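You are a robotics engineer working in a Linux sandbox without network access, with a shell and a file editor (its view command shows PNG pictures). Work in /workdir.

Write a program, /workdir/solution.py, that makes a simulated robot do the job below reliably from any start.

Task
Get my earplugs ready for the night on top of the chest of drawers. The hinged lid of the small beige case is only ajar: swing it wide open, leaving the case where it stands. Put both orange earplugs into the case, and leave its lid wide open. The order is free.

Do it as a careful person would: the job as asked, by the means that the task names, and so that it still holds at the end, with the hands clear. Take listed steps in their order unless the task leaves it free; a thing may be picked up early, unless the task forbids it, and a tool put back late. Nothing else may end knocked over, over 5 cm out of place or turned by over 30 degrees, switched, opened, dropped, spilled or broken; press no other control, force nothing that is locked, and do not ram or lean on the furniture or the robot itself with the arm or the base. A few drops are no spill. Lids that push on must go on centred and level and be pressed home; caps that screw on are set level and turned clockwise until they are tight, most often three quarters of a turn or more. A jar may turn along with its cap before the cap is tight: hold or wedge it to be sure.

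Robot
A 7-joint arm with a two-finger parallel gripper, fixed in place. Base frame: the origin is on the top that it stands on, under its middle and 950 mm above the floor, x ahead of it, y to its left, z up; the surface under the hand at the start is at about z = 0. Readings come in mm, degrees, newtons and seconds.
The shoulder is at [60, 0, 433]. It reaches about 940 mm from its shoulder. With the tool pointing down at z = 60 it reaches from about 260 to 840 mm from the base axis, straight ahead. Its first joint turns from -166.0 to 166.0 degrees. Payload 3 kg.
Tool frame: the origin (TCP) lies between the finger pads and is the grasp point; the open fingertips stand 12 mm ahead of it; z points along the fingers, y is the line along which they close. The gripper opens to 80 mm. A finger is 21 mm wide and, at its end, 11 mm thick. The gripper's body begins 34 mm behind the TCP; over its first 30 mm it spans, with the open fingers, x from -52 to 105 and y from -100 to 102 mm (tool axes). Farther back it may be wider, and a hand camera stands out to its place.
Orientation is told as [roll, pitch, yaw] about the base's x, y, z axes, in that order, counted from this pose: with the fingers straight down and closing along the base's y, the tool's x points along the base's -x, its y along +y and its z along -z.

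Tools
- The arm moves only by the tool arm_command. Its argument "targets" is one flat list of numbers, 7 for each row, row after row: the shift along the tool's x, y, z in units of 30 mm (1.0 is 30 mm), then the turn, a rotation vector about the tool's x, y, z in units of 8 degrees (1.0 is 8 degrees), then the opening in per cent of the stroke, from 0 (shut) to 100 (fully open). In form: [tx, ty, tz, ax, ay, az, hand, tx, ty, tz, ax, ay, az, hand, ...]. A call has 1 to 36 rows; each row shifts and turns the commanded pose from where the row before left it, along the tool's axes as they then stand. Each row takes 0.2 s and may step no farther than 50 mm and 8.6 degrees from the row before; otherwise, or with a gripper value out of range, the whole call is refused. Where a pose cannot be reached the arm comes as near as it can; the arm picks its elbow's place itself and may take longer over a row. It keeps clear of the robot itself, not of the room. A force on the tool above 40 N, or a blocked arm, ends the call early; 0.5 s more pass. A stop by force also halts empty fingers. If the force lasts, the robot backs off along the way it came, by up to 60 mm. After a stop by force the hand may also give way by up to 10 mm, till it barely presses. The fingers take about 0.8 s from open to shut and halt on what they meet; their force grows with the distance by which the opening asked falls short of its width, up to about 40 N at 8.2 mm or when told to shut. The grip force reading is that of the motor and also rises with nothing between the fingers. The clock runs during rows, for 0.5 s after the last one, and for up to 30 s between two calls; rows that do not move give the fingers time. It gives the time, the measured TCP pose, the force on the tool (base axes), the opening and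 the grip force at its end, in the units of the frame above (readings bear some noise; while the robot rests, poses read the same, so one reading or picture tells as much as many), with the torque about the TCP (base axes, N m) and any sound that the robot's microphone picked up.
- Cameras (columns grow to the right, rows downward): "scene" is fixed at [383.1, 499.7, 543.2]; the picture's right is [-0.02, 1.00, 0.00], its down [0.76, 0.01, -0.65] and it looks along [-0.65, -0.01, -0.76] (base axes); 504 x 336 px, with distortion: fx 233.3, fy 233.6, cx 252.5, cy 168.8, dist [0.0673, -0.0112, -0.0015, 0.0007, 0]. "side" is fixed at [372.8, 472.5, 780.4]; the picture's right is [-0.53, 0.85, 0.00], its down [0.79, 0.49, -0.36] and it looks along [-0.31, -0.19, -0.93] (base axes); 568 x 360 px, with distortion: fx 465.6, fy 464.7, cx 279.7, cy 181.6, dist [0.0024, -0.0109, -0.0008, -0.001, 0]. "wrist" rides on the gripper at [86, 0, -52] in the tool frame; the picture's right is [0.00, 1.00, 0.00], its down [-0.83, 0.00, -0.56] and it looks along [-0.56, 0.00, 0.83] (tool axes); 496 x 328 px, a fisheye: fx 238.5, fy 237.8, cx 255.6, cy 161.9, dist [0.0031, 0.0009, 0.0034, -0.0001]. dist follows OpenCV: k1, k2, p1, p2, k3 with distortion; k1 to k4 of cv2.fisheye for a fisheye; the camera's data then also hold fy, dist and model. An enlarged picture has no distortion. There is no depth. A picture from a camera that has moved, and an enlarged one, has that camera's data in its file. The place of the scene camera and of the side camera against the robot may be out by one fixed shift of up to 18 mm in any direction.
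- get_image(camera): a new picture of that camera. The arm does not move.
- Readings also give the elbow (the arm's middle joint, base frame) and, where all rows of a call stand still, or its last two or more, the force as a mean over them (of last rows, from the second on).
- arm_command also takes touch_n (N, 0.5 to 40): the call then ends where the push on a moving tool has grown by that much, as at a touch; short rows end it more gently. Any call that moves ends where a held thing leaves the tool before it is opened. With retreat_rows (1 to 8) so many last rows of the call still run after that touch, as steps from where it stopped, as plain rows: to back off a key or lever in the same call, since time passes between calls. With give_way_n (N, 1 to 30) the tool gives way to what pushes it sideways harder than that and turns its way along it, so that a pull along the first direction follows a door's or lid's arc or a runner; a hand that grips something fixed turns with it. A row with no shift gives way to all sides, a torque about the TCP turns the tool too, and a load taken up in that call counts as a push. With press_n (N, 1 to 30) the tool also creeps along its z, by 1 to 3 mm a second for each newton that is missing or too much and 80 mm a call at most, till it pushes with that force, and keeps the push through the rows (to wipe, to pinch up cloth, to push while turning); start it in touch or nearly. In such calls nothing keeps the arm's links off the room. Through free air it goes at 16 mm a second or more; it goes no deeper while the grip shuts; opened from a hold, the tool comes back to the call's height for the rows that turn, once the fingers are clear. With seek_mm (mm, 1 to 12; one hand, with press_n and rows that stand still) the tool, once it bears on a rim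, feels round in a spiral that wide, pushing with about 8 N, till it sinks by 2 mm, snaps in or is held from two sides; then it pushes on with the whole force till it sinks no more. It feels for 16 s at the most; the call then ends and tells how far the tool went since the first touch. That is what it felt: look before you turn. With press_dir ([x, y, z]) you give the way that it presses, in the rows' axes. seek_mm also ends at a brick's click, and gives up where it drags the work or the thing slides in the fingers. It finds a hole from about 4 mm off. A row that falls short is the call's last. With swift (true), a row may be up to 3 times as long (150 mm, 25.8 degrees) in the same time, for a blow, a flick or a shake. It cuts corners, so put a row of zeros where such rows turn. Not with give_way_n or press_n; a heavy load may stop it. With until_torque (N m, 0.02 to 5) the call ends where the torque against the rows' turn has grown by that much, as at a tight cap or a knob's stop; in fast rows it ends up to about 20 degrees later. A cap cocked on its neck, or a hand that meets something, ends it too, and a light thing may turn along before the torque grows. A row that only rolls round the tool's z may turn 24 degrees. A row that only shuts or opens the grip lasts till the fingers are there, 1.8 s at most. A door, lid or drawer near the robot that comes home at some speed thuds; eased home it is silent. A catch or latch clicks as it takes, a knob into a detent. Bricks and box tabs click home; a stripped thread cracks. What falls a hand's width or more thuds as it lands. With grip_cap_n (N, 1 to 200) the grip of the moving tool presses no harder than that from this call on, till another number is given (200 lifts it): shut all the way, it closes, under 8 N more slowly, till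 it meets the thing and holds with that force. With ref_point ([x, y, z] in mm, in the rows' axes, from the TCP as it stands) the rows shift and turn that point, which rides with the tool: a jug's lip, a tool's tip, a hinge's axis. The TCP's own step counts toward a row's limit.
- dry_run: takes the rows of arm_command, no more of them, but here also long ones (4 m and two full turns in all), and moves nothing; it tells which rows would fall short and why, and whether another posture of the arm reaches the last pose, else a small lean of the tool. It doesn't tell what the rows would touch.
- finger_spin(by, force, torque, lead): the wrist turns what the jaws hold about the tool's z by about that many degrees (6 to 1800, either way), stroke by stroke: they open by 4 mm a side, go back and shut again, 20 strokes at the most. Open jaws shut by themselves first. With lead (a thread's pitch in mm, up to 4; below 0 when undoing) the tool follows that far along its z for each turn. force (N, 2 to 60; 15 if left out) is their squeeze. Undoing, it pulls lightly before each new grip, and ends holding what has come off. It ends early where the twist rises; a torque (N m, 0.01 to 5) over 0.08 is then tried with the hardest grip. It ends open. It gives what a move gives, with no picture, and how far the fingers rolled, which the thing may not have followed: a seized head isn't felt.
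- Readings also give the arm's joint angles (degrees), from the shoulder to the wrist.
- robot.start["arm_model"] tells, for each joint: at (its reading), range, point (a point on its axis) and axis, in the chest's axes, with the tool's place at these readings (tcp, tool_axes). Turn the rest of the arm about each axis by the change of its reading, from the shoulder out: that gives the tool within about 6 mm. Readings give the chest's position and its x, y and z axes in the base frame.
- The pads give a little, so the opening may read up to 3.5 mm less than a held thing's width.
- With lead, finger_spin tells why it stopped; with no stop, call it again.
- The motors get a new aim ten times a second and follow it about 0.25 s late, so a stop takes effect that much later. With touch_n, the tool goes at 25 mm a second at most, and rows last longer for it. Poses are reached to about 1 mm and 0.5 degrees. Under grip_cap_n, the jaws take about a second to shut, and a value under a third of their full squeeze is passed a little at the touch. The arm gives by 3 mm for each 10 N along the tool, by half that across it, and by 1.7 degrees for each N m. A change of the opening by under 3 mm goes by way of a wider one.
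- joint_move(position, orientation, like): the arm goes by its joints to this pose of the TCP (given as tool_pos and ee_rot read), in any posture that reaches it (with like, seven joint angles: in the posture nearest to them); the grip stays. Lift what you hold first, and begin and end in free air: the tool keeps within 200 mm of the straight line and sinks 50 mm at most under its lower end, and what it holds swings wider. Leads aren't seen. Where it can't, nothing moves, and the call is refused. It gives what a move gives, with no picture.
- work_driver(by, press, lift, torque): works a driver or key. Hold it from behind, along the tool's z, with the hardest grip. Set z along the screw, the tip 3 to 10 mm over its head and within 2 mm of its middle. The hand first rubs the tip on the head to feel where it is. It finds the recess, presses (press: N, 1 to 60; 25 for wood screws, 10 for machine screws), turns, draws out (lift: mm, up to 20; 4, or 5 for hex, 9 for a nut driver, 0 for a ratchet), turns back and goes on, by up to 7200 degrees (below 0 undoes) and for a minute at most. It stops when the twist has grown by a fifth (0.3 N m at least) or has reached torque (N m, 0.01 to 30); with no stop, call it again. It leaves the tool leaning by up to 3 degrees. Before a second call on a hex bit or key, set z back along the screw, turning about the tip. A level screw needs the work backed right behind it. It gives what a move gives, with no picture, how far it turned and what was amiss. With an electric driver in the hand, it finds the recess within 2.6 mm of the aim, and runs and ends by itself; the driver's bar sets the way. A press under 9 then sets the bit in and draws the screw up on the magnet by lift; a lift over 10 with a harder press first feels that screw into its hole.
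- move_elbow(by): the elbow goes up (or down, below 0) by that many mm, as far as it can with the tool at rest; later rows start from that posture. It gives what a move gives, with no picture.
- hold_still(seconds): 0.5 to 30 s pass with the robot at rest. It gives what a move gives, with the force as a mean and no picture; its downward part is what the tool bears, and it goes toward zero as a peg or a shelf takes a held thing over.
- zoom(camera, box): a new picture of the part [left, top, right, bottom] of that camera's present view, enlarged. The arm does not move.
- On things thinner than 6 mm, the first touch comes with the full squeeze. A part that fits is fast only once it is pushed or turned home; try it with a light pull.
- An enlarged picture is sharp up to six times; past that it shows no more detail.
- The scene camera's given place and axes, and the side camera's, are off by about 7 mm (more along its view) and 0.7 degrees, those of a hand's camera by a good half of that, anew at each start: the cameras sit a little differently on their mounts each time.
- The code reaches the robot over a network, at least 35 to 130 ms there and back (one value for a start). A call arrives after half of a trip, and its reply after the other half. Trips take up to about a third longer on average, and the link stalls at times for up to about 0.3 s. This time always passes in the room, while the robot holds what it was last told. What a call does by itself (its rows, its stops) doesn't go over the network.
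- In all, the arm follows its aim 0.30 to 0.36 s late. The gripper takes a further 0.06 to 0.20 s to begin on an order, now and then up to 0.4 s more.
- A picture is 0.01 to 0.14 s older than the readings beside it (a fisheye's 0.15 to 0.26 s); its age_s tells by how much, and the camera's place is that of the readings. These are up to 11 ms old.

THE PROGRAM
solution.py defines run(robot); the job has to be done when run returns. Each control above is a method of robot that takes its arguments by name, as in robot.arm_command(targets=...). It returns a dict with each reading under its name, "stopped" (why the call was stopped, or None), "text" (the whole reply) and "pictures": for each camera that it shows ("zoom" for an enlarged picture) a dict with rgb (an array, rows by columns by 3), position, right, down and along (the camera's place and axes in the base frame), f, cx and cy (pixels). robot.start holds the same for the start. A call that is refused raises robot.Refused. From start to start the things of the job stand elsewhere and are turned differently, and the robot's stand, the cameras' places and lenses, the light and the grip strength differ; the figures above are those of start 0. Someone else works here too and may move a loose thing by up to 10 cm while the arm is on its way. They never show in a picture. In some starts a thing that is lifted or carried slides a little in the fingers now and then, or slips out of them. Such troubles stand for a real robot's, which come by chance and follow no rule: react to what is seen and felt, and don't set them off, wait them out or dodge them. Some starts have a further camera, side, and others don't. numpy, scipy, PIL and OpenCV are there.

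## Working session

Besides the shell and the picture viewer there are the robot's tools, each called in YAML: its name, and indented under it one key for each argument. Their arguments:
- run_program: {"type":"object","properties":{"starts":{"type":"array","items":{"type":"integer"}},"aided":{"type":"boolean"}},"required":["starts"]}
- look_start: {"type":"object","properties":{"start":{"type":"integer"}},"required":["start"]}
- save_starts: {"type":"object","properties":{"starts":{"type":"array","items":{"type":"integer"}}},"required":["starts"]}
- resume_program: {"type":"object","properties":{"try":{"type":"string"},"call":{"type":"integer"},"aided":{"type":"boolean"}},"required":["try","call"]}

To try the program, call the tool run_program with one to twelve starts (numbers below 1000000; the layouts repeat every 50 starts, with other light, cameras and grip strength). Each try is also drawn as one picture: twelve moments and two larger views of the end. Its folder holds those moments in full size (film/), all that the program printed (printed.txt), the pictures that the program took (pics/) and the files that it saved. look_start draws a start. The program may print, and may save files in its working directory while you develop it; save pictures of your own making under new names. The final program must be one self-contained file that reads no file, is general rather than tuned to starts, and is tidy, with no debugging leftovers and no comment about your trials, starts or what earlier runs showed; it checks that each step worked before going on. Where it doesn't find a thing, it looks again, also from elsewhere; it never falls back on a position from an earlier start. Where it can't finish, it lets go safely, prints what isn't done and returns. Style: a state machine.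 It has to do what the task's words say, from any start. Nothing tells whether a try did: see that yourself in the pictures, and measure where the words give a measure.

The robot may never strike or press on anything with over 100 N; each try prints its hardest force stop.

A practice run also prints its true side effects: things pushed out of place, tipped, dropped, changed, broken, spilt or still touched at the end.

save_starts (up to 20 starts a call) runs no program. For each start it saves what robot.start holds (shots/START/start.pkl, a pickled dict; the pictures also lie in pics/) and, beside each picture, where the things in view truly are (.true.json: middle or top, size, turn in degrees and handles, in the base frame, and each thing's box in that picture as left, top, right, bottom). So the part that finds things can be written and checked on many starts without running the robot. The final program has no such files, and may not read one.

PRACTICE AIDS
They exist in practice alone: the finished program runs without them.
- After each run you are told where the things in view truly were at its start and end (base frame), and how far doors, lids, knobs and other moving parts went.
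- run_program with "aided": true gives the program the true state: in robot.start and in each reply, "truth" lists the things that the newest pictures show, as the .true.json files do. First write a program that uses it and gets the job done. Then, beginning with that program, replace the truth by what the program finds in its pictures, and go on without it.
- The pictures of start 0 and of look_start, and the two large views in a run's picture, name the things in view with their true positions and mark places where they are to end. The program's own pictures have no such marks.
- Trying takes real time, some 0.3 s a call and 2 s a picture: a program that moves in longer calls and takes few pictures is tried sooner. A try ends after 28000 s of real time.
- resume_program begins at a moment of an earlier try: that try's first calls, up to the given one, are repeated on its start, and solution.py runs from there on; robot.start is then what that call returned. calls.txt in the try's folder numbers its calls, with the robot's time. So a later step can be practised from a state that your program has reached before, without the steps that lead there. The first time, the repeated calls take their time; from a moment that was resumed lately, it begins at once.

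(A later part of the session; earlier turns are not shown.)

```bash
cd /workdir; cat src/20_cam.py src/22_calib.py src/24_case.py
```

```text
# ---------------------------------------------------------------- pictures

class View:
    """A picture with its camera. `mount` corrects the camera: shift and turn in its own axes."""

    def __init__(self, picture, mount=None):
        self.picture = picture
        self.rgb = picture["rgb"]
        self.size = np.array(self.rgb.shape[1::-1])
        self.focal = np.array([picture["f"], picture.get("fy", picture["f"])])
        self.centre = np.array([picture["cx"], picture["cy"]]) - 0.5     # counted from the first pixel's middle
        self.fisheye = picture.get("model") == "fisheye"
        self.dist = picture.get("dist")
        self.position = np.array(picture["position"], float)
        self.axes = np.column_stack([picture["right"], picture["down"], picture["along"]])
        if mount is not None:
            self.position = self.position + self.axes @ mount[:3]
            self.axes = self.axes @ turn(mount[3:], 1)

    def project(self, points):
        c = (points - self.position) @ self.axes
        if self.fisheye:
            r = norm(c[..., :2])[..., None] + 1e-9
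            theta = np.arctan2(r, c[..., 2:])
            xy = c[..., :2] / r * theta * np.polyval([*self.dist[::-1], 1], theta ** 2)
        else:
            xy = np.clip(c[..., :2] / np.maximum(c[..., 2:], 1e-3), -2, 2)
            if self.dist is not None:
                k1, k2, p1, p2, k3 = self.dist
                r2 = (xy ** 2).sum(-1, keepdims=True)
                xy = xy * (np.polyval([k3, k2, k1, 1], r2) + 2 * (xy @ [p2, p1])[..., None]) + r2 * [p2, p1]
        return self.centre + self.focal * xy

    def rays(self, pixels):
        xy = (np.asarray(pixels, float) - self.centre) / self.focal
        if self.fisheye:
            bent = norm(xy)[..., None] + 1e-9
            theta = bent
            for _ in range(4):
                theta = bent / np.polyval([*self.dist[::-1], 1], theta ** 2)
            xy = xy / bent * np.tan(np.minimum(theta, 1.5))
        rays = xy @ self.axes[:, :2].T + self.axes[:, 2]
        return rays / norm(rays)[..., None]

    def on_plane(self, pixels, height):
        rays = self.rays(pixels)
        return self.position + rays * (height - self.position[2]) / np.minimum(rays[..., 2:], -1e-3)

    def sees(self, points, margin=3):
        pixels = self.project(points)
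        offset = points - self.position
        return ((pixels > margin).all(-1) & (pixels < self.size - 1 - margin).all(-1)
                & (offset @ self.axes[:, 2] > 0.47 * norm(offset)))

    def sample(self, image, points):
        """The image's values at a two-dimensional array of points."""
        pixels = self.project(points).astype(np.float32)
        return cv2.remap(image, pixels[..., 0], pixels[..., 1], cv2.INTER_LINEAR, borderMode=cv2.BORDER_REPLICATE)

    def mask_without(self, balls, radii):
        """1 where the picture shows something other than these balls."""
        mask = np.ones(self.rgb.shape[:2], np.float32)
        depth = (balls - self.position) @ self.axes[:, 2]
        for pixel, d, radius in zip(self.project(balls), depth, radii):
            if d > radius:
                cv2.circle(mask, tuple(int(v) for v in pixel), int(self.focal[0] * radius / d), 0, -1)
        return mask

    def mask_without_hand(self, pose, opening):
        """1 where a wrist picture shows something other than the hand."""
        mask = np.ones(self.rgb.shape[:2], np.float32)
        slices = [[[0, y, -60], [21, 15, 26]] for y in range(-90, 91, 30)]
        for centre, half in [*finger_boxes(opening), *np.array(slices, float)]:
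            pixels = self.project(pose.p + (centre + (half + 3) * CORNERS) @ pose.R.T)
            cv2.fillConvexPoly(mask, cv2.convexHull(pixels.astype(np.int32)), 0)
        return mask


def colour_maps(rgb, blur=0.8):
    """Log brightness, redness (log R/G) and yellowness (log G/B): the last two hardly change in shade."""
    logs = np.log(cv2.GaussianBlur(rgb.astype(np.float32), (0, 0), blur) + 2)
    return logs[..., 1], logs[..., 0] - logs[..., 1], logs[..., 1] - logs[..., 2]


def ramp(value, low, high):
    return np.clip((value - low) / (high - low), 0, 1)


def wood_and_wall(rgb):
    """How much each pixel looks like the oak top, and like the plain grey wall."""
    light, red, yellow = colour_maps(rgb)
    lit = ramp(light, np.log(22), np.log(35))
    wood = ramp(red + yellow, 0.22, 0.32) * ramp(red, 0.03, 0.08) * ramp(red, 0.5, 0.35) * lit
    wall = ramp(red + yellow, 0.2, 0.12) * ramp(red, 0.05, 0.01) * ramp(yellow, -0.03, 0.01) * lit
    rough = cv2.GaussianBlur(np.abs(light - cv2.GaussianBlur(light, (0, 0), 3)), (0, 0), 3)
    return wood.astype(np.float32), wall.astype(np.float32), (wall * ramp(rough, 0.02, 0.008)).astype(np.float32)


def fit_chest(views, masks, heights, indoors):
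    """Place the chest's top so that the pictures show wood inside its long edges and wall behind it.

    `indoors` are points that lie on the room's side of the wall. Gives the chest and the fit's score.
    """
    cell, reach, gap = 12.0, 92, 2
    side = np.arange(-reach, reach + 1) * cell
    length, depth = round(CHEST_LENGTH / cell), round(CHEST_DEPTH / cell)
    images = []
    for view, mask in zip(views, masks):
        wood, grey, plain = wood_and_wall(view.rgb)
        images.append(np.dstack([wood, 1 - wood, grey, plain]) * mask[..., None])
    best = (-np.inf, None)
    for height in heights:
        points = grid(side, side, [height]).reshape(len(side), len(side), 3).transpose(1, 0, 2)
        flats = [(view.sample(image, points) * view.sees(points)[..., None]).astype(np.float32)
                 for view, image in zip(views, images)]
        for bearing in rad(np.arange(0, 360, 3)):
            first = reach + int(np.max(indoors @ heading(bearing)) / cell)
            if first >= len(side) - 10:
                continue
            # Rows run into the wall, columns along it.
            basis = np.column_stack([heading(bearing - np.pi / 2)[:2], heading(bearing)[:2]])
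            warp = np.column_stack([basis, reach - basis @ [reach, reach]])
            edges = area = 0
            for flat in flats:
                turned = cv2.warpAffine(flat, warp, flat.shape[:2], flags=cv2.WARP_INVERSE_MAP | cv2.INTER_LINEAR)
                wood, other, grey, plain = cv2.split(turned)
                back = np.roll(wood, gap, 0) * np.roll(grey, -gap, 0) * (0.3 + np.roll(plain, -4 * gap, 0))
                front = np.roll(wood, -gap, 0) * np.roll(other - plain, gap, 0)
                against = np.roll(wood, -2 * gap, 0) + np.roll(plain, 2 * gap, 0)
                edges = edges + back - 0.7 * against + 0.5 * np.roll(front, depth, 0)
                area = area + wood - 0.5 * other
            score = cv2.blur(edges, (length, 3)) + 0.3 * np.roll(cv2.blur(area, (length, depth)), depth // 2, 0)
            middles = np.stack(np.meshgrid(side, side - CHEST_DEPTH / 2), -1) @ basis.T
            score[(middles[..., 0] < 0) | (norm(middles) > REACH)] = -np.inf
            score[:first] = -np.inf
            row, column = np.unravel_index(score.argmax(), score.shape)
            if score[row, column] > best[0]:
                middle = basis @ (np.array([column, row]) - reach) * cell
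                best = (score[row, column], Chest(np.array([*middle, height]), wrap(bearing)))
    return best[1], best[0]


def smooth(image, mask, sigma):
    """A blur that draws only on the pixels in the mask."""
    return cv2.GaussianBlur(image * mask, (0, 0), sigma) / (cv2.GaussianBlur(mask, (0, 0), sigma) + 1e-4)


def grain_map(view, mask, points):
    """The wood's grain as this view shows it at a grid of points, and where it is seen."""
    light, red, yellow = colour_maps(view.rgb, 0.5)
    seen = (view.sample(mask, points) * view.sees(points) > 0.99).astype(np.float32)
    wood = view.sample(wood_and_wall(view.rgb)[0], points) * seen
    flat = view.sample(light, points)
    wood = (cv2.erode(wood, np.ones((3, 3))) > 0.3).astype(np.float32)
    grain = smooth(flat, wood, 0.8) - smooth(flat, wood, 4)
    return np.clip(grain, -0.08, 0.08) * wood, wood


def match_grain(a, b, seen_a, seen_b, half, search):
    """Find patches of map a in map b. Gives their cells in both, and each match's sharpness (2 x 2)."""
    whole_a, whole_b = (cv2.blur(seen, (2 * half + 1,) * 2) > 0.85 for seen in (seen_a, seen_b))
    edge, matches = half + search, []
    for row, column in product(range(edge, a.shape[0] - edge, half), range(edge, a.shape[1] - edge, half)):
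        if not (whole_a[row, column] and whole_b[row, column]):
            continue
        fit = cv2.matchTemplate(b[row - edge:row + edge + 1, column - edge:column + edge + 1],
                                a[row - half:row + half + 1, column - half:column + half + 1], cv2.TM_CCOEFF_NORMED)
        r, c = np.unravel_index(fit.argmax(), fit.shape)
        if fit[r, c] < 0.55 or min(r, c) == 0 or max(r, c) == 2 * search:
            continue
        f = fit[r - 1:r + 2, c - 1:c + 2].astype(float)
        mixed = (f[0, 2] + f[2, 0] - f[0, 0] - f[2, 2]) / 4
        bend = np.array([[2 * f[1, 1] - f[0, 1] - f[2, 1], mixed], [mixed, 2 * f[1, 1] - f[1, 0] - f[1, 2]]])
        if np.linalg.eigvalsh(bend)[0] > 1e-3:
            shift = np.linalg.solve(bend, [(f[2, 1] - f[0, 1]) / 2, (f[1, 2] - f[1, 0]) / 2])
            matches.append(([row, column], np.array([row + r, column + c]) - search + np.clip(shift, -1, 1),
                            np.linalg.cholesky(bend / (1.1 - f[1, 1]))))
    return [np.array(part) for part in zip(*matches)]


def calibrate(pictures, masks, middle, mount):
    """Find the camera's mount and the top's height at which the pictures agree on the wood's grain.

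    `middle` is a point near the middle of what they show. Gives the mount, the height and how many patches agree.
    """
    guess, spread = np.array([*mount, middle[2]]), np.array([3, 3, 3, 0.007, 0.007, 0.007])
    for cell, half, search, tolerance in ((3.5, 16, 22, 8.0), (2.0, 16, 10, 2.0), (1.3, 16, 5, 0.6), (1.3, 16, 3, 0.4)):
        side = np.arange(-400, 400, cell)
        corner = np.array([*(middle[:2] + side[0]), guess[6]])
        points = (grid(side - side[0], side - side[0], [0]) + corner).reshape(len(side), len(side), 3)
        views = [View(picture, guess[:6]) for picture in pictures]
        maps = [grain_map(view, mask, points) for view, mask in zip(views, masks)]
        pairs = []
        for i, j in combinations(range(len(views)), 2):
            found = match_grain(maps[i][0], maps[j][0], maps[i][1], maps[j][1], half, search)
            if found:
                here, there = (corner + cell * np.pad(cells, ((0, 0), (0, 1))) for cells in found[:2])
                pairs.append((i, j, views[i].project(here), views[j].project(there), found[2]))
        if not pairs:
            return mount, middle[2], 0

        def gaps(x):
            cameras, rows = [View(picture, x[:6]) for picture in pictures], []
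            for i, j, a, b, sharpness in pairs:
                gap = (cameras[i].on_plane(a, x[6]) - cameras[j].on_plane(b, x[6]))[:, None, :2]
                rows.append((gap @ sharpness)[:, 0] * 600 / (cameras[i].position[2] + cameras[j].position[2] - 2 * x[6]))
            return np.vstack(rows)

        if cell > 3:
            heights = guess[6] + np.arange(-100, 101, 5)
            guess[6] = max(heights, key=lambda z: np.exp(-(norm(gaps([*guess[:6], z])) / tolerance) ** 2).sum())
        guess = least_squares(lambda x: np.append(gaps(x) / tolerance, 0.7 * x[:6] / spread), guess,
                              loss="cauchy", x_scale=[*spread, 3]).x
    return guess[:6], guess[6], int((norm(gaps(guess)) < tolerance).sum())


def blend(views, masks, images, points):
    """What each view's image holds at a grid of points (views, rows, columns), and whether it sees them."""
    seen = np.array([(view.sample(mask, points) > 0.99) & view.sees(points) for view, mask in zip(views, masks)])
    return np.array([view.sample(image, points) for view, image in zip(views, images)]), seen


def refine_chest(views, masks, chest):
    """Fit the long edges of the top, whose height is known, to the pictures. Gives the chest and the edge's contrast."""
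    woods = [wood_and_wall(view.rgb)[0] for view in views]
    along = np.arange(-330, 331, 6.0)
    for turns, span in ((np.arange(-14, 14.1, 1), 110), (np.arange(-1, 1.01, 0.125), 12)):
        fits, out = [], np.arange(-span - 4, span + 4.1, 1.0)
        for trial in (replace(chest, bearing=chest.bearing + angle) for angle in rad(turns)):
            steps = []
            for edge in (0, CHEST_DEPTH):
                wood, seen = blend(views, masks, woods, trial.point(along[None], edge + out[:, None]))
                steps.append(((wood[:, 8:] - wood[:, :-8]) * seen[:, 8:] * seen[:, :-8]).mean((0, 2)))
            score = np.convolve(steps[0] - 0.5 * cv2.erode(steps[1], np.ones(7)).ravel(), np.ones(7) / 7, "same")
            fits.append((score.max(), replace(trial, back=trial.point(0, out[4 + score.argmax()]))))
        contrast, chest = max(fits, key=lambda fit: fit[0])
    return chest, contrast


# ---------------------------------------------------------------- the case

@dataclass
class Case:
    place: np.ndarray     # the middle of its underside
    yaw: float
    lid: float

    @property
    def axes(self):
        return turn(UP, self.yaw)

    @property
    def lid_axes(self):
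        return self.axes @ turn([-1, 0, 0], self.lid)

    @property
    def hinge(self):
        return self.place + self.axes @ HINGE

    def to_tray(self, points):
        return (points - self.place) @ self.axes

    def to_lid(self, points):
        return (points - self.hinge) @ self.lid_axes

    def lid_dots(self):
        return self.hinge + np.vstack([surface_dots(LID_BOX, 6), surface_dots(TAB_BOX, 4)]) @ self.lid_axes.T

    def dots(self):
        """Points on its surface, in and around the tray and on the lid."""
        rim = CASE_EDGES[CASE_EDGES[:, 0] == 0]
        tray = rim[:, 2:5] + rim[:, 1:2] * (rim[:, 5:8] + rim[:, 8:]) * 0.8
        return np.vstack([self.place + tray @ self.axes.T, self.lid_dots()])

    def distance(self, points):
        """From points to the case, whose tray counts as solid."""
        on_lid = self.to_lid(points)
        return np.min([box_distance(self.to_tray(points), *TRAY_BOX, 3), box_distance(on_lid, *LID_BOX, 2),
                       box_distance(on_lid, *TAB_BOX)], 0)

    def hides(self, points, eye):
        """Whether the lid, or for points outside it the tray, stands between the points and the eye."""
        in_tray, on_lid = self.to_tray(points), self.to_lid(points)
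        outside = (np.abs(in_tray[..., :2]) > TRAY[:2]).any(-1)
        return ray_meets(on_lid, self.to_lid(eye) - on_lid, LID_BOX) | outside & ray_meets(in_tray, self.to_tray(eye) - in_tray, TRAY_BOX)

    def shift_from(self, other):
        """How far its corners lie from those of the other estimate."""
        return norm(self.place - other.place) + 30 * abs(wrap(self.yaw - other.yaw))


def outline(on_lid, centre, half, corner, rounding, up, inward=False):
    """Points along one edge of a rounded slab: on the lid?, rounding, place, and the two faces' normals."""
    rows = []
    for k in range(4):
        normal, side = heading(k * np.pi / 2), heading((k + 1) * np.pi / 2)
        deep, wide = half[k % 2] - corner, half[1 - k % 2] - corner
        count = max(1, round(wide / 2.5))
        spots = [(normal * deep + side * wide * (2 * n + 1 - count) / count, normal) for n in range(count)]
        spots.append((normal * deep + side * wide, heading((k + 0.5) * np.pi / 2)))
        rows += [[on_lid, rounding, *(centre + spot + out * (corner - rounding) - up * rounding * UP),
                  *(-out if inward else out), *(up * UP)] for spot, out in spots]
    return np.array(rows)


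CASE_EDGES = np.vstack([
    outline(0, np.zeros(3), TRAY, 7, 5.5, -1),
    outline(0, TRAY[2] * UP, TRAY, 7, 3, 1),
    outline(0, TRAY[2] * UP, CAVITY, 4, 0, 1, inward=True),
    outline(1, LID_BOX[0] - LID_BOX[1] * UP, LID_BOX[1], 3, 2.2, -1),
    outline(1, LID_BOX[0] + LID_BOX[1] * UP, LID_BOX[1], 3, 1.9, 1),
])


def ray_meets(origin, direction, box):
    """Whether rays pass through a box ahead of their origins."""
    near = (box[0] - origin) / (direction + 1e-9)
    span = (box[1] - 0.7) / np.abs(direction + 1e-9)
    return (near + span).min(-1) > np.maximum((near - span).max(-1), 0)


def case_edges(guesses, height, eye):
    """The edges of cases (x, y, yaw, lid) that `eye` sees: points, directions across them, weights, on the outline?"""
    x, y, yaw, lid = guesses.T
    tray = Rotation.from_rotvec(yaw[:, None] * UP)
    frames = [tray.as_matrix(), (tray * Rotation.from_rotvec(lid[:, None] * [-1, 0, 0])).as_matrix()]
    place = np.column_stack([x, y, np.full(len(x), height)])
    origins = [place, place + frames[0] @ HINGE]
    eyes = [np.einsum("ni,nij->nj", eye - origin, frame)[:, None] for origin, frame in zip(origins, frames)]
    parts = []
    for part, other, box in ((0, 1, LID_BOX), (1, 0, TRAY_BOX)):
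        edges = CASE_EDGES[CASE_EDGES[:, 0] == part]
        rounding, spot, side, face = edges[:, 1:2], edges[:, 2:5], edges[:, 5:8], edges[:, 8:]
        sight = eyes[part] - spot
        a, b = ((sight * normal).sum(-1, keepdims=True) for normal in (side, face))
        across = (b * side - a * face) * np.sign(b) / np.hypot(a, b)
        back = frames[part].transpose(0, 2, 1)
        points = (spot + rounding * across) @ back + origins[part][:, None]
        local = (points - origins[other][:, None]) @ frames[other]
        seen = np.where(rounding > 0, a * b < 0, b > 0)[..., 0] & ~ray_meets(local, eyes[other] - local, box)
        outer = (rounding[:, 0] > 0) & ~ray_meets(local, local - eyes[other], box)
        parts.append((points, across @ back, seen * np.hypot(a, b)[..., 0] / norm(sight), outer))
    return [np.concatenate(pair, 1) for pair in zip(*parts)]


def edge_support(views, images, guesses, height, blur):
    """How well the pictures bear out the edges of each guess, from about -1 (not at all) to 1."""
    total = 0
    for view, image in zip(views, images):
        points, across, weight, outer = case_edges(guesses, height, view.position)
        inside, outside = (view.sample(image, points + side * blur * across) for side in (-1, 1))
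        light, red, yellow, _ = np.moveaxis(outside - inside, -1, 0)
        # The top is browner than the case; other things behind it merely differ.
        tint = np.hypot(red, yellow) * np.where(red + yellow > 0, 1, 0.5)
        strength = np.where(outer, np.hypot(tint / 0.05, light / 0.25), np.abs(light) / 0.15)
        weight = weight * inside[..., 3] * view.sees(points)
        total = total + (weight * (strength - 0.8) / (strength + 0.8)).sum(1)
    return total / (35 * len(views))


def fit_case(views, masks, guesses, height, steps):
    """Improve on the best guesses (x, y, yaw, lid) by ever smaller random steps (mm). Gives a case and its support."""
    random = np.random.default_rng(0)
    for step in steps:
        blur = max(0.4, 0.7 * step)
        images = []
        for view, mask in zip(views, masks):
            scale = view.focal[0] / norm(view.position - [*guesses[0, :2], height])
            images.append(np.dstack([*colour_maps(view.rgb, max(0.5, 0.7 * blur * scale)), mask]))
            blur = max(blur, 0.8 / scale)
        for _ in range(2):
            support = np.concatenate([edge_support(views, images, part, height, blur)
                                      for part in np.array_split(guesses, 1 + len(guesses) // 1000)])
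            guesses, kept = guesses[np.argsort(-support)], []
            while len(guesses) and len(kept) < (12 if step > 1 else 4):
                kept.append(guesses[0])
                guesses = guesses[norm((guesses - guesses[0]) * [1, 1, 25, 25]) > 2.5 * step]
            moves = random.normal(size=(len(kept), 40, 4)) * step / [1, 1, 25, 25] * (np.arange(40) > 0)[:, None]
            guesses = (np.array(kept)[:, None] + moves).reshape(-1, 4)
            guesses[:, 3] = np.clip(guesses[:, 3], 0, LID_STOP + 0.1)
    x, y, yaw, lid = guesses[0]
    return Case(np.array([x, y, height]), wrap(yaw), lid), support.max()
```

```bash
cd /workdir; cat src/26_plug.py src/28_search.py src/42_views.py src/60_sight.py; cat dev.py devbuild.sh show.py; ls runs; cat body.py exp_head.py
```

```text
# ---------------------------------------------------------------- the plugs

@dataclass
class Plug:
    place: np.ndarray     # its middle
    yaw: float            # of its axis
    length: float         # of the orange patch that shows it
    area: float           # likewise

    def dots(self):
        return self.place + grid(np.linspace(-0.5, 0.5, 5) * self.length, [-3, 3], [3]) @ turn(UP, self.yaw).T


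def orange(view):
    """How much each pixel looks like a plug: far redder than the wood."""
    light, red, yellow = colour_maps(view.rgb, 0.5 if view.fisheye else 1.0)
    wood = wood_and_wall(view.rgb)[0] > 0.5
    usual = np.median(red[wood]) if wood.mean() > 0.05 else 0.17
    return (ramp(red - usual, 0.1, 0.4) * ramp(yellow, 0.1, 0.25) * ramp(light, 2.0, 2.5)).astype(np.float32)


def orange_spots(view, mask, frame, reach):
    """A grid of points on the frame's x-y plane, in that frame, and whether each shows as orange."""
    side = np.arange(-reach, reach, SPOT)
    local = grid(side, side, [0]).reshape(len(side), len(side), 3)
    points = frame.p + local @ frame.R.T
    return local, view.sample(orange(view) * mask, points) * view.sees(points) > 0.5


def patches(points, shown):
    """The orange patches on such a grid, as plugs."""
    count, labels = cv2.connectedComponents(cv2.dilate(shown.astype(np.uint8), np.ones((5, 5))))
    plugs = []
    for spots in (points[(labels == k) & shown] for k in range(1, count)):
        if len(spots) * SPOT ** 2 > 25:
            centre = spots.mean(0)
            axis = np.linalg.svd(spots - centre, full_matrices=False)[2][0]
            low, high = np.percentile((spots - centre) @ axis, [0.5, 99.5])
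            plugs.append(Plug(centre + axis * (low + high) / 2, np.arctan2(axis[1], axis[0]), high - low, len(spots) * SPOT ** 2))
    return plugs


def plugs_around(view, mask, middle, reach):
    """The plugs within `reach` of a point, taken to lie at its height; the nearest first."""
    local, shown = orange_spots(view, mask, Pose(middle, np.eye(3)), reach)
    return sorted(patches(middle + local, shown), key=lambda plug: norm(plug.place - middle))


def plug_in_hand(view, pose, width):
    """The plug between the fingers, in the tool's frame, or None."""
    level = (TIP - PLUG_RADIUS + 0.5) * UP
    local, shown = orange_spots(view, 1, Pose(pose.p + pose.R @ level, pose.R), 32)
    found = [plug for plug in patches(local + level, shown) if abs(plug.place[0]) < 20 and abs(plug.place[1]) < width / 2 + 2]
    return max(found, key=lambda plug: plug.area, default=None)


def in_tray(view, mask, case):
    """Points on the plugs that lie in the case's tray."""
    middle = case.place + 7 * UP
    local, shown = orange_spots(view, mask, Pose(middle, case.axes), 30)
    points = middle + local[shown] @ case.axes.T
    at_rim = case.to_tray(view.on_plane(view.project(points), case.place[2] + TRAY[2]))
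    return points[(np.abs(local[shown][:, :2]) < CAVITY + 1).all(1) & (np.abs(at_rim[:, :2]) < CAVITY + 3).all(1)]


# ---------------------------------------------------------------- searching the top

def against_wood(view, mask):
    """Brightness, redness and yellowness, each less that of the wood in the same picture."""
    maps = np.dstack(colour_maps(view.rgb))
    wood = wood_and_wall(view.rgb)[0] * mask > 0.5
    return maps - np.median(maps[wood] if wood.any() else maps.reshape(-1, 3), 0)


def top_map(views, masks, images, chest, up, cell):
    """The mean of the views' images on a grid of points over the top, where the arm can reach. Gives both."""
    points = chest.point(np.arange(-600, 600, cell)[None], np.arange(0, CHEST_DEPTH, cell)[:, None], up)
    values, seen = blend(views, masks, images, points)
    reached = (norm(points[..., :2]) < REACH) & (box_distance(points, *STAND) > 40)
    return ((values * seen).sum(0) / np.maximum(seen.sum(0), min(2, len(views))) * reached).astype(np.float32), points


def peaks(image, points, least, apart, most):
    image, found = image.copy(), []
    while len(found) < most and image.max() > least:
        found.append(points.reshape(-1, 3)[image.argmax()])
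        image[norm(points - found[-1]) < apart] = 0
    return found


def case_spots(views, masks, chest):
    """Places of pale patches as large as the case with wood around them, likeliest first."""
    tints = [cv2.split(against_wood(view, mask)) for view, mask in zip(views, masks)]
    woods = [ramp(red + yellow, -0.16, -0.08) for _, red, yellow in tints]
    pales = [(1 - wood) * ramp(red, -0.185, -0.15) * ramp(light, -0.9, -0.6) for wood, (light, red, _) in zip(woods, tints)]
    pale, points = top_map(views, masks, pales, chest, 15, 3)
    around = cv2.GaussianBlur(top_map(views, masks, woods, chest, 0, 3)[0], (0, 0), 16)
    return peaks(cv2.GaussianBlur(pale, (0, 0), 5, borderType=cv2.BORDER_CONSTANT) * around, points, 0.1, 45, 4)


def plug_spots(views, masks, chest):
    """Places of small orange patches, likeliest first."""
    red, points = top_map(views, masks, [orange(view) for view in views], chest, PLUG_RADIUS, 1.5)
    return peaks(cv2.GaussianBlur(red, (0, 0), 2) - cv2.GaussianBlur(red, (0, 0), 10), points, 0.1, 22, 4)


def clutter_dots(views, masks, chest):
    """Points in small dark things that stand on the top."""
    images = []
    for view, mask in zip(views, masks):
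        light, red, yellow = cv2.split(against_wood(view, mask))
        images.append(ramp(light, -0.4, -0.7) * ramp(red + yellow, -0.15, -0.3))
    dark, points = top_map(views, masks, images, chest, 14, 3)
    _, labels, stats, _ = cv2.connectedComponentsWithStats(cv2.erode((dark > 0.55).astype(np.uint8), np.ones((4, 4))))
    solid = cv2.dilate((stats[labels, cv2.CC_STAT_AREA] < 500).astype(np.uint8), np.ones((6, 6)))
    spots = points[::2, ::2][solid[::2, ::2] > 0]
    return np.vstack([spots, spots + 14 * UP])


def case_guesses(spots, lids):
    """Cases (x, y, yaw, lid) at any yaw around each spot."""
    around = grid([-5, 0, 5], [-5, 0, 5], rad(np.arange(0, 360, 15)), lids)
    around[:, :2] -= 14 * (1 - np.cos(around[:, 3:])) * np.column_stack([-np.sin(around[:, 2]), np.cos(around[:, 2])])
    return np.vstack([around + [*spot[:2], 0, 0] for spot in spots])


# ---------------------------------------------------------------- where to look from

def plan_view(planner, now, opening, target, distance, bearing, slant, case=None, shown=None):
    """A pose from which the camera looks at the target, about along this bearing and `slant` off straight down.

    The case, if given, is kept from hiding the points `shown`.
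    """
    turns, slants, scales, raised = grid(rad(np.arange(-180, 180, 15)), rad([5, 15, 25, 35, 45]), [1, 1.25, 1.5], rad([0, 10, 20])).T
    bearings = bearing + turns
    R = tool_axes(bearings, CAMERA_TILT - slants - raised, bearings)
    eyes = target - (distance * scales)[:, None] * (np.sin(slants)[:, None] * heading(bearings) - np.cos(slants)[:, None] * UP)
    costs = 15 * np.abs(turns) + 40 * np.abs(slants - slant) + 20 * (scales - 1) + 20 * raised
    obstacles = []
    if case is not None:
        costs += 80 * case.hides(shown, eyes[:, None]).mean(1)
        obstacles.append((whole_hand(opening), case.dots() + 20 * UP))
    return planner.choose(shifted_paths(R, [eyes - R @ CAMERA_PLACE]), costs, now, opening, obstacles, need=14)


# ---------------------------------------------------------------- looking

class Sight:
    """Takes pictures with the wrist camera. Each comes as a view and the mask of what is not the hand."""

    def __init__(self, robot, arm):
        self.robot, self.arm = robot, arm
        self.mount = np.zeros(6)

    def start_views(self, kinematics):
        views = {camera: View(picture) for camera, picture in self.robot.start["pictures"].items()}
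        masks = [view.mask_without_hand(self.arm.pose, STROKE) if camera == "wrist"
                 else view.mask_without(*kinematics.outline_balls(self.arm.joints)) for camera, view in views.items()]
        return list(views.values()), masks

    def shot(self, picture):
        view = View(picture, self.mount)
        return view, view.mask_without_hand(self.arm.pose, self.arm.reading["opening"])

    def wide(self):
        self.arm.rest()
        return self.shot(self.robot.get_image(camera="wrist")["pictures"]["wrist"])

    def close(self, target, radius):
        """An enlarged picture of what lies within `radius` of the target."""
        self.arm.rest()
        camera, first, now = View(self.robot.start["pictures"]["wrist"], self.mount), Pose.of(self.robot.start), self.arm.pose
        target = first.p + first.R @ now.R.T @ (target - now.p)       # as it would lie before the first picture
        half = int(np.clip(camera.focal[0] * radius / norm(target - camera.position), 42, camera.size[1] / 2 - 1))
        middle = np.clip(camera.project(target), half, camera.size - half).astype(int)
        box = [*(middle - half).tolist(), *(middle + half).tolist()]
        return self.shot(self.robot.zoom(camera="wrist", box=box)["pictures"]["zoom"])


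def find_case(views, masks, chest):
    """The case in several wide views, or None."""
    for spot in case_spots(views, masks, chest):
        seen = [k for k, view in enumerate(views) if view.sees(spot) and view.sample(masks[k], spot[None, None])[0, 0] > 0.9]
        seen = sorted(seen, key=lambda k: norm(views[k].position - spot))[:3]
        if seen:
            case, support = fit_case([views[k] for k in seen], [masks[k] for k in seen],
                                     case_guesses([spot], rad([25, 65, 110])), chest.height, (3, 1.5, 0.8))
            if support > 0.1:
                return case
    return None


def refit_case(shots, case, lids):
    """The case in close views, near where it was thought to be and with its lid near one of these angles, or None."""
    steps = np.arange(-10, 11, 5)
    guesses = grid(steps, steps, rad(np.arange(-30, 31, 15)), lids) + [*case.place[:2], case.yaw, 0]
    found, support = fit_case(*zip(*shots), guesses, case.place[2], (3, 2, 1.2, 0.7, 0.4, 0.2))
    return found if support > 0.1 else None




# ================= dev logging
import pickle, time as _t, traceback
np.set_printoptions(precision=1, suppress=True, linewidth=200)
_L = []; _S = []; _TR = {}
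def _log(*a):
    _L.append(' '.join(str(x) for x in a))
def _wrapf(name, fmt):
    f = globals()[name]
    def g(*a, **k):
        t = _t.process_time(); r = f(*a, **k)
        _log('   ', name, fmt(r, a), '(%.1fs)' % (_t.process_time() - t)); return r
    globals()[name] = g
def _true_case():
    c, l = _TR.get('beige earplug case'), _TR.get('earplug case lid')
    if c and l: return Case(np.array([*c[0]['centre'][:2], c[0]['foot_top_z'][0]]), rad(c[0]['yaw']), rad(l[0]['now']))
def _cs(c):
    if c is None: return None
    T = _true_case()
    s = f'{c.place} yaw {np.degrees(c.yaw):.1f} lid {np.degrees(c.lid):.1f}'
    return s + (f' ERR {T.to_tray(c.place)} {np.degrees(wrap(c.yaw-T.yaw)):.1f} {np.degrees(c.lid-T.lid):.1f}' if T else '')
def _ps(p): return p and f'[{p.place} yaw {np.degrees(p.yaw):.0f} len {p.length:.1f} area {p.area:.0f}]'
def _pl(p, a=None):
    if p is None: return None
    return f'cost {p.cost:.0f} op {p.opening:.0f} lean {np.degrees(np.arccos(np.clip(-p.path.R[0][2,2],-1,1))):.0f} at {p.path.p[-1]} q {np.degrees(p.posture).round()}'
_wrapf('fit_case', lambda r, a: f'{len(a[0])}v {_cs(r[0])} sup {r[1]:.2f}')
_wrapf('calibrate', lambda r, a: f'{r[0][:3]} {np.degrees(r[0][3:])} z {r[1]:.1f} n {r[2]}')
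_wrapf('refine_chest', lambda r, a: f'{r[0].back} {np.degrees(r[0].bearing):.1f} con {r[1]:.2f}')
_wrapf('fit_chest', lambda r, a: f'{r[0].back} {np.degrees(r[0].bearing):.1f} score {r[1]:.2f}')
_wrapf('plug_spots', lambda r, a: np.array(r).round().tolist())
_wrapf('plugs_around', lambda r, a: ' '.join(_ps(p) for p in r) + ' T ' + str([(t['centre'], t['yaw']) for t in _TR.get('orange earplug', [])]))
def _held_true(pose): return [((np.array(t['centre']) - pose.p) @ pose.R).round(1).tolist() for t in _TR.get('orange earplug', []) if norm(np.array(t['centre']) - pose.p) < 30]
_wrapf('plug_in_hand', lambda r, a: f'{_ps(r)} w {a[2]} T {_held_true(a[1])}')
_wrapf('in_tray', lambda r, a: f'area {len(r)*SPOT**2:.0f} T ' + str([(a[2].to_tray(np.array(t['centre'])).round().tolist(), t['tilt']) for t in _TR.get('orange earplug', [])]))
for _n in ('plan_lid', 'plan_pick', 'plan_view'): _wrapf(_n, _pl)
_wrapf('plan_drop', lambda r, a: f'{_pl(r)} spot {r and a[2].to_tray(r.path.p[-1] + r.path.R[-1] @ a[3].place)} axis {r and r.path.R[-1] @ heading(a[3].yaw) @ a[2].axes}')
class _Robot:
    def __init__(s, r): s.r = r; s.start = r.start; s.Refused = r.Refused; s.n = 0; s.truth(r.start)
    def truth(s, o):
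        if o.get('pictures') and o.get('truth'):
            new = {}
            for t in o['truth']:
                if t not in new.get(t['name'], []): new.setdefault(t['name'], []).append(t)
            _TR.update(new)
    def __getattr__(s, name):
        def f(**k):
            s.n += 1
            try: o = getattr(s.r, name)(**k)
            except s.Refused as e:
                _log('    REFUSED', s.n, name, str(e)[:200]); raise
            s.truth(o)
            if o.get('stopped'): _log('    STOP', s.n, name, o['stopped'], o.get('tool_pos'), o.get('force'))
            if name in ('zoom', 'get_image'): _log('    pic', s.n); _S.append([s.n, None])
            if 'sound' in o and o['sound']: _log('    SOUND', o['sound'])
            return o
        return f
def _wrapm(cls, name, fmt):
    f = getattr(cls, name)
    def g(self, *a, **k):
        r = f(self, *a, **k); fmt(self, r, a); return r
    g.__name__ = name; setattr(cls, name, g)
def _shot(self, r, a): _S[-1][1:] = [r[0].picture, {k: v for k, v in self.arm.reading.items() if k != 'pictures'}, self.mount.copy(), dict(_TR)]
_wrapm(Sight, 'shot', _shot)
_wrapm(Job, 'travel', lambda s, r, a: r or _log('    TRAVEL FAILED', np.degrees(s.arm.joints).round()))
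_wrapm(Arm, 'grip', lambda s, r, a: _log('    grip', a[0], '->', r, s.reading['finger_force'], s.pose.p, s.reading['force']))
_SEQ = []
for _n in [n for n in ('find_chest survey search inspect open_lid choose_plug pick check_hold drop withdraw nudge put_back').split() if hasattr(Job, n)]:
    def _mk(f, n):
        def g(self):
            _log(n, 'call', self.arm.robot.n, 't', self.arm.reading['time_s']); _SEQ.append(n); return f(self)
        g.__name__ = n; return g
    setattr(Job, _n, _mk(getattr(Job, _n), _n))
def run(robot):
    job = Job(_Robot(robot))
    try: job.run()
    except Exception: print(traceback.format_exc()[-900:])
    print(' '.join({'find_chest': 'F', 'survey': 'V', 'search': 'S', 'inspect': 'i', 'open_lid': 'L', 'choose_plug': 'c', 'pick': 'P', 'check_hold': 'h', 'drop': 'D', 'withdraw': 'W'}.get(n, n) for n in _SEQ))
    open('log.txt', 'w').write('\n'.join(_L) + '\n')
    pickle.dump({'shots': _S, 'chest': job.chest and (job.chest.back, job.chest.bearing)}, open('shots.pkl', 'wb'))
sh /workdir/build.sh; cat /workdir/dev.py >> /workdir/solution.py
import pickle,sys,numpy as np,cv2
from mont import mont
d=sys.argv[1]; S=pickle.load(open(f'{d}/shots.pkl','rb'))['shots']; want=[int(a) for a in sys.argv[2:]]
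ims=[]
for s in S:
    if (not want and 'model' not in s[1]) or s[0] in want:
        im=s[1]['rgb'].astype(np.float32); im=np.clip(im*min(2.0,125/np.median(im[...,0])),0,255).astype(np.uint8)
        cv2.putText(im,str(s[0]),(5,30),0,1,(255,255,0),2); ims.append(im)
cols=min(len(ims),4 if len(ims)<=8 else 6); c=min(496,1560//cols)
mont(ims,cols,'v/a.png',cell=(c,c))
004_start0
005_start0
006_start0
007_start7
008_start0
009_start6
010_start2
010_start3
011_start0
011_start10
011_start19
011_start22
011_start23
011_start29
011_start3
011_start4
011_start42
011_start47
011_start48
011_start7
012_start3
013_start3
014_start0
015_start7
016_start0
016_start19
016_start3
016_start48
016_start7
017_start0
017_start19
017_start3
017_start48
017_start7
018_start0
018_start48
019_start0
019_start19
019_start23
019_start3
019_start42
019_start48
def run(robot):
    x=X(robot,find_true_chest(robot)); arm=x.arm; pl=x.pl
    things=np.vstack([np.array(t['centre'])+grid([-8,0,8],[-8,0,8],[3]) for t in robot.start['truth'] if t['name']=='orange earplug'])
    for _ in range(5):
        c=tcase(arm.reading)[0]
        if c.lid>rad(104): break
        plan=plan_pinch(pl,arm.joints,c,things,side_pinches,53.6)
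        if plan: pinch(x,plan); continue
        end=rad(50) if c.lid<rad(42) else rad(80) if c.lid<rad(68) else LID_STOP
        scoop(x,cheapest([plan_scoop(pl,arm.joints,c,things,o,w,end) for o,w in ((20,[0,1]),(0,[0,1]),(80,[0]),(80,[1]))]))
np.set_printoptions(precision=1,suppress=True,linewidth=200)
def tcase(o):
    tr=o['truth']; c=[t for t in tr if t['name']=='beige earplug case'][0]; l=[t for t in tr if t['name']=='earplug case lid'][0]
    return Case(np.array([*c['centre'][:2],c['foot_top_z'][0]],float),rad(c['yaw']),rad(l['now'])),c['tilt']
class X:
    def __init__(s,robot,chest):
        s.arm=Arm(robot); s.pl=Planner(Kinematics(robot.start)); s.pl.chest=chest; s.robot=robot
    def to(s,pose,op):
        arm,pl=s.arm,s.pl
        plan=pl.choose(stack([pose])[None],np.zeros(1),arm.joints,op,need=2)
        for g in pl.route(arm.joints,plan.posture,arm.opening,tcase(arm.reading)[0]):
            a=arm.joints; n=int(np.ceil(np.abs(g-a).max()/rad(70)+1e-6))
            for q in np.linspace(a,g,n+1)[1:]: arm.swing(pl.kin.tool_poses(q[None])[0],q)
        arm.grip(op)
    def push(s,name,R,op,tip,pts,step=3):
        """R in the case frame, tip in the tool frame, pts in the case frame"""
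        c0=tcase(s.arm.reading)[0]; R=c0.axes@R
        P=[Pose(c0.place+c0.axes@np.array(p,float)-R@tip,R) for p in pts]
        top=P[0].moved((c0.place[2]+85-P[0].p[2])*UP)
        s.to(top,op); s.arm.go([P[0]],step=10); out=[]
        for p in P[1:]:
            s.arm.go([p],step=step,settle=0); c,t=tcase(s.arm.reading); d=c0.to_tray(c.place)
            out.append(f'{np.degrees(c.lid):.0f}({d[0]:.0f},{d[1]:.0f},{np.degrees(wrap(c.yaw-c0.yaw)):.0f}'+(f',T{t})' if t else ')'))
        print(name,f'{np.degrees(c0.lid):.0f}:',' '.join(out))
        back=(P[-2].p-P[-1].p); back*=6/norm(back)
        s.arm.go([P[-1].moved(back),P[-1].moved(back+(c0.place[2]+85-P[-1].p[2])*UP)],step=10)
    def lid(s): return np.degrees(tcase(s.arm.reading)[0].lid)
    def shut_to(s,deg):
        th=rad(np.linspace(s.lid()+12,deg,7))
        s.push('shut',tool_axes(np.pi/2),0,np.array([10.5,0,12]),[on_lid(t,0,36,6.5) for t in th])
def on_lid(th,x,r,n): return [x,21-r*np.cos(th)+n*np.sin(th),15+r*np.sin(th)+n*np.cos(th)]
def describe(plan,case):
    R=case.axes.T@plan.path.R[0]; z=R[:,2]; lean=np.arccos(min(1,-z[2])); t=np.arctan2(-z[1],-z[0]); R0=tool_axes(t,lean,t); roll=np.arctan2(R0[:,1]@R[:,0],R0[:,0]@R[:,0])
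    return f'cost {plan.cost:.0f} op {plan.opening:.0f} lean {np.degrees(lean):.0f} from {np.degrees(wrap(t+np.pi/2)):.0f} roll {np.degrees(roll):.0f} tip {case.to_tray(plan.path.p[2]+12*plan.path.R[2][:,2]).round()}'
def stroke(x,plan):
    arm,pl=x.arm,x.pl; c0=tcase(arm.reading)[0]
    for g in pl.route(arm.joints,plan.posture,arm.opening,c0):
        a=arm.joints; n=int(np.ceil(np.abs(g-a).max()/rad(70)+1e-6))
        for q in np.linspace(a,g,n+1)[1:]: arm.swing(pl.kin.tool_poses(q[None])[0],q)
    arm.grip(plan.opening); out=[]
    arm.go([plan.path[1]],step=8)
    for k in range(2,len(plan.path)):
        ok=arm.go([plan.path[k]],step=3 if k<len(plan.path)-1 else 10,settle=0); c,t=tcase(arm.reading); d=c0.to_tray(c.place)
        out.append(f'{np.degrees(c.lid):.0f}({d[0]:.0f},{d[1]:.0f},{np.degrees(wrap(c.yaw-c0.yaw)):.0f}'+(f',T{t})' if t else ')')+('!' if arm.reading['stopped'] else ''))
    print(describe(plan,c0)); print(' '.join(out))
def find_true_chest(robot):
    c=tcase(robot.start)[0]
    return min(CHESTS,key=lambda k:norm(np.array(k[0])-c.place))[1]
CHESTS=[([187.0, 393.0, 0.0],Chest(np.array([-25.8, 453.1, 0.0]),2.3562)),([141.0, 372.0, 0.0],Chest(np.array([-60.8, 417.1, 0.0]),2.3562)),([384.0, -477.0, 150.0],Chest(np.array([253.9, -591.8, 150.0]),-2.3562)),([286.0, 265.0, 0.0],Chest(np.array([252.0, 288.5, 0.0]),1.5708)),([252.0, 507.0, 0.0],Chest(np.array([-25.8, 453.1, 0.0]),2.3562)),([260.0, -175.0, 150.0],Chest(np.array([253.9, -591.8, 150.0]),-2.3562)),([266.0, 392.0, 0.0],Chest(np.array([-25.8, 453.1, 0.0]),2.3562)),([597.0, 156.0, 150.0],Chest(np.array([598.0, -238.5, 150.0]),-1.5708)),([615.0, 75.0, 150.0],Chest(np.array([598.0, -238.5, 150.0]),-1.5708)),([202.0, 385.0, 0.0],Chest(np.array([-60.8, 417.1, 0.0]),2.3562)),([381.0, 131.0, 150.0],Chest(np.array([598.0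, -238.5, 150.0]),-1.5708)),([371.0, 470.0, 0.0],Chest(np.array([-25.8, 453.1, 0.0]),2.3562)),([484.0, 145.0, 150.0],Chest(np.array([598.0, -238.5, 150.0]),-1.5708)),([563.0, 176.0, 150.0],Chest(np.array([598.0, -238.5, 150.0]),-1.5708)),([504.0, 133.0, 150.0],Chest(np.array([598.0, -238.5, 150.0]),-1.5708)),([64.0, 338.0, 0.0],Chest(np.array([-25.8, 453.1, 0.0]),2.3562)),([296.0, 327.0, 0.0],Chest(np.array([-25.8, 453.1, 0.0]),2.3562)),([367.0, 415.0, 0.0],Chest(np.array([-25.8, 453.1, 0.0]),2.3562)),([383.0, 379.0, 0.0],Chest(np.array([-25.8, 453.1, 0.0]),2.3562)),([97.0, 513.0, 0.0],Chest(np.array([-60.8, 417.1, 0.0]),2.3562)),([206.0, 370.0, 0.0],Chest(np.array([-60.8, 417.1, 0.0]),2.3562)),([371.0, -479.0, 150.0],Chest(np.array([253.9, -591.8, 150.0]),-2.3562)),([303.0, -311.0, 150.0],Chest(np.array([253.9, -591.8, 150.0]),-2.3562)),([477.0, -64.0, 0.0],Chest(np.array([453.1, 25.8, 0.0]),0.7854)),([246.0, 368.0, 0.0],Chest(np.array([-25.8, 453.1, 0.0]),2.3562)),([514.0, -358.0, 150.0],Chest(np.array([253.9, -591.8, 150.0]),-2.3562)),([125.0, 349.0, 0.0],Chest(np.array([-25.8, 453.1, 0.0]),2.3562)),([423.0, -457.0, 150.0],Chest(np.array([253.9, -591.8, 150.0]),-2.3562)),([311.0, -400.0, 150.0],Chest(np.array([253.9, -591.8, 150.0]),-2.3562)),([426.0, 325.0, 0.0],Chest(np.array([-25.8, 453.1, 0.0]),2.3562)),([467.0, 59.0, 150.0],Chest(np.array([598.0, -238.5, 150.0]),-1.5708)),([405.0, -476.0, 150.0],Chest(np.array([253.9, -591.8, 150.0]),-2.3562)),([344.0, 216.0, 0.0],Chest(np.array([-60.8, 417.1, 0.0]),2.3562)),([618.0, 176.0, 150.0],Chest(np.array([598.0, -238.5, 150.0]),-1.5708)),([601.0, 89.0, 150.0],Chest(np.array([598.0, -238.5, 150.0]),-1.5708)),([112.0, 371.0, 0.0],Chest(np.array([-60.8, 417.1, 0.0]),2.3562)),([577.0, 107.0, 150.0],Chest(np.array([598.0, -238.5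, 150.0]),-1.5708)),([246.0, 345.0, 0.0],Chest(np.array([-25.8, 453.1, 0.0]),2.3562)),([163.0, 377.0, 0.0],Chest(np.array([-25.8, 453.1, 0.0]),2.3562)),([540.0, -330.0, 150.0],Chest(np.array([253.9, -591.8, 150.0]),-2.3562)),([316.0, 221.0, 0.0],Chest(np.array([-25.8, 453.1, 0.0]),2.3562)),([439.0, -25.0, 0.0],Chest(np.array([202.0, 338.5, 0.0]),1.5708)),([50.0, 351.0, 0.0],Chest(np.array([9.2, 417.1, 0.0]),2.3562)),([569.0, 100.0, 150.0],Chest(np.array([598.0, -238.5, 150.0]),-1.5708)),([263.0, 516.0, 0.0],Chest(np.array([-25.8, 453.1, 0.0]),2.3562)),([295.0, 473.0, 0.0],Chest(np.array([-60.8, 417.1, 0.0]),2.3562)),([249.0, 440.0, 0.0],Chest(np.array([-25.8, 453.1, 0.0]),2.3562)),([580.0, -133.0, 150.0],Chest(np.array([598.0, -238.5, 150.0]),-1.5708)),([95.0, 514.0, 0.0],Chest(np.array([-60.8, 417.1, 0.0]),2.3562)),([389.0, 420.0, 0.0],Chest(np.array([-25.8, 453.1, 0.0]),2.3562))]
def goto(x,plan):
    arm,pl=x.arm,x.pl; c0=tcase(arm.reading)[0]
    r=pl.route(arm.joints,plan.posture,arm.opening,c0)
    if r is None: print('no route'); r=[plan.posture]; arm.go([arm.aim.moved(60*UP)])
    for g in r:
        a=arm.joints; n=int(np.ceil(np.abs(g-a).max()/rad(70)+1e-6))
        for q in np.linspace(a,g,n+1)[1:]: arm.swing(pl.kin.tool_poses(q[None])[0],q)
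    arm.grip(plan.opening)
def rep(x,c0):
    c,t=tcase(x.arm.reading); d=c0.to_tray(c.place)
    return f'{np.degrees(c.lid):.0f}({d[0]:.0f},{d[1]:.0f},{np.degrees(wrap(c.yaw-c0.yaw)):.0f}'+(f',T{t})' if t else ')')+('!' if x.arm.reading['stopped'] else '')
def scoop(x,plan,step=6):
    arm=x.arm; c0=tcase(arm.reading)[0]; goto(x,plan); W=[plan.path[k] for k in range(len(plan.path))]; out=[]
    arm.go(W[1:3],step=5); out.append(rep(x,c0))
    for a,b in ((3,6),(6,9),(9,12)): arm.go(W[a:b],step=step,settle=0); out.append(rep(x,c0))
    arm.go(W[12:],step=10); out.append(rep(x,c0))
    print(describe(plan,c0),plan.info[0][[0,4,8]],' '.join(out))
def pinch(x,plan,cap=3):
    arm=x.arm; c0=tcase(arm.reading)[0]; goto(x,plan); W=[plan.path[k] for k in range(len(plan.path))]; out=[]
    arm.go(W[1:3],step=5,touch_n=4); out.append(rep(x,c0))
    w=arm.grip(0,wait=6,grip_cap_n=cap); out.append(f'w{w} f{arm.reading["finger_force"]} '+rep(x,c0))
    for a,b in ((3,7),(7,11)): arm.go(W[a:b],step=5,angle=rad(4),settle=0); out.append(rep(x,c0)+f'F{norm(np.array(arm.reading["force"])):.0f}')
    arm.grip(plan.opening,wait=3); out.append(rep(x,c0))
    arm.go(W[11:],step=10); out.append(rep(x,c0))
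    print('pinch',f'{plan.cost:.0f}',' '.join(out))
```

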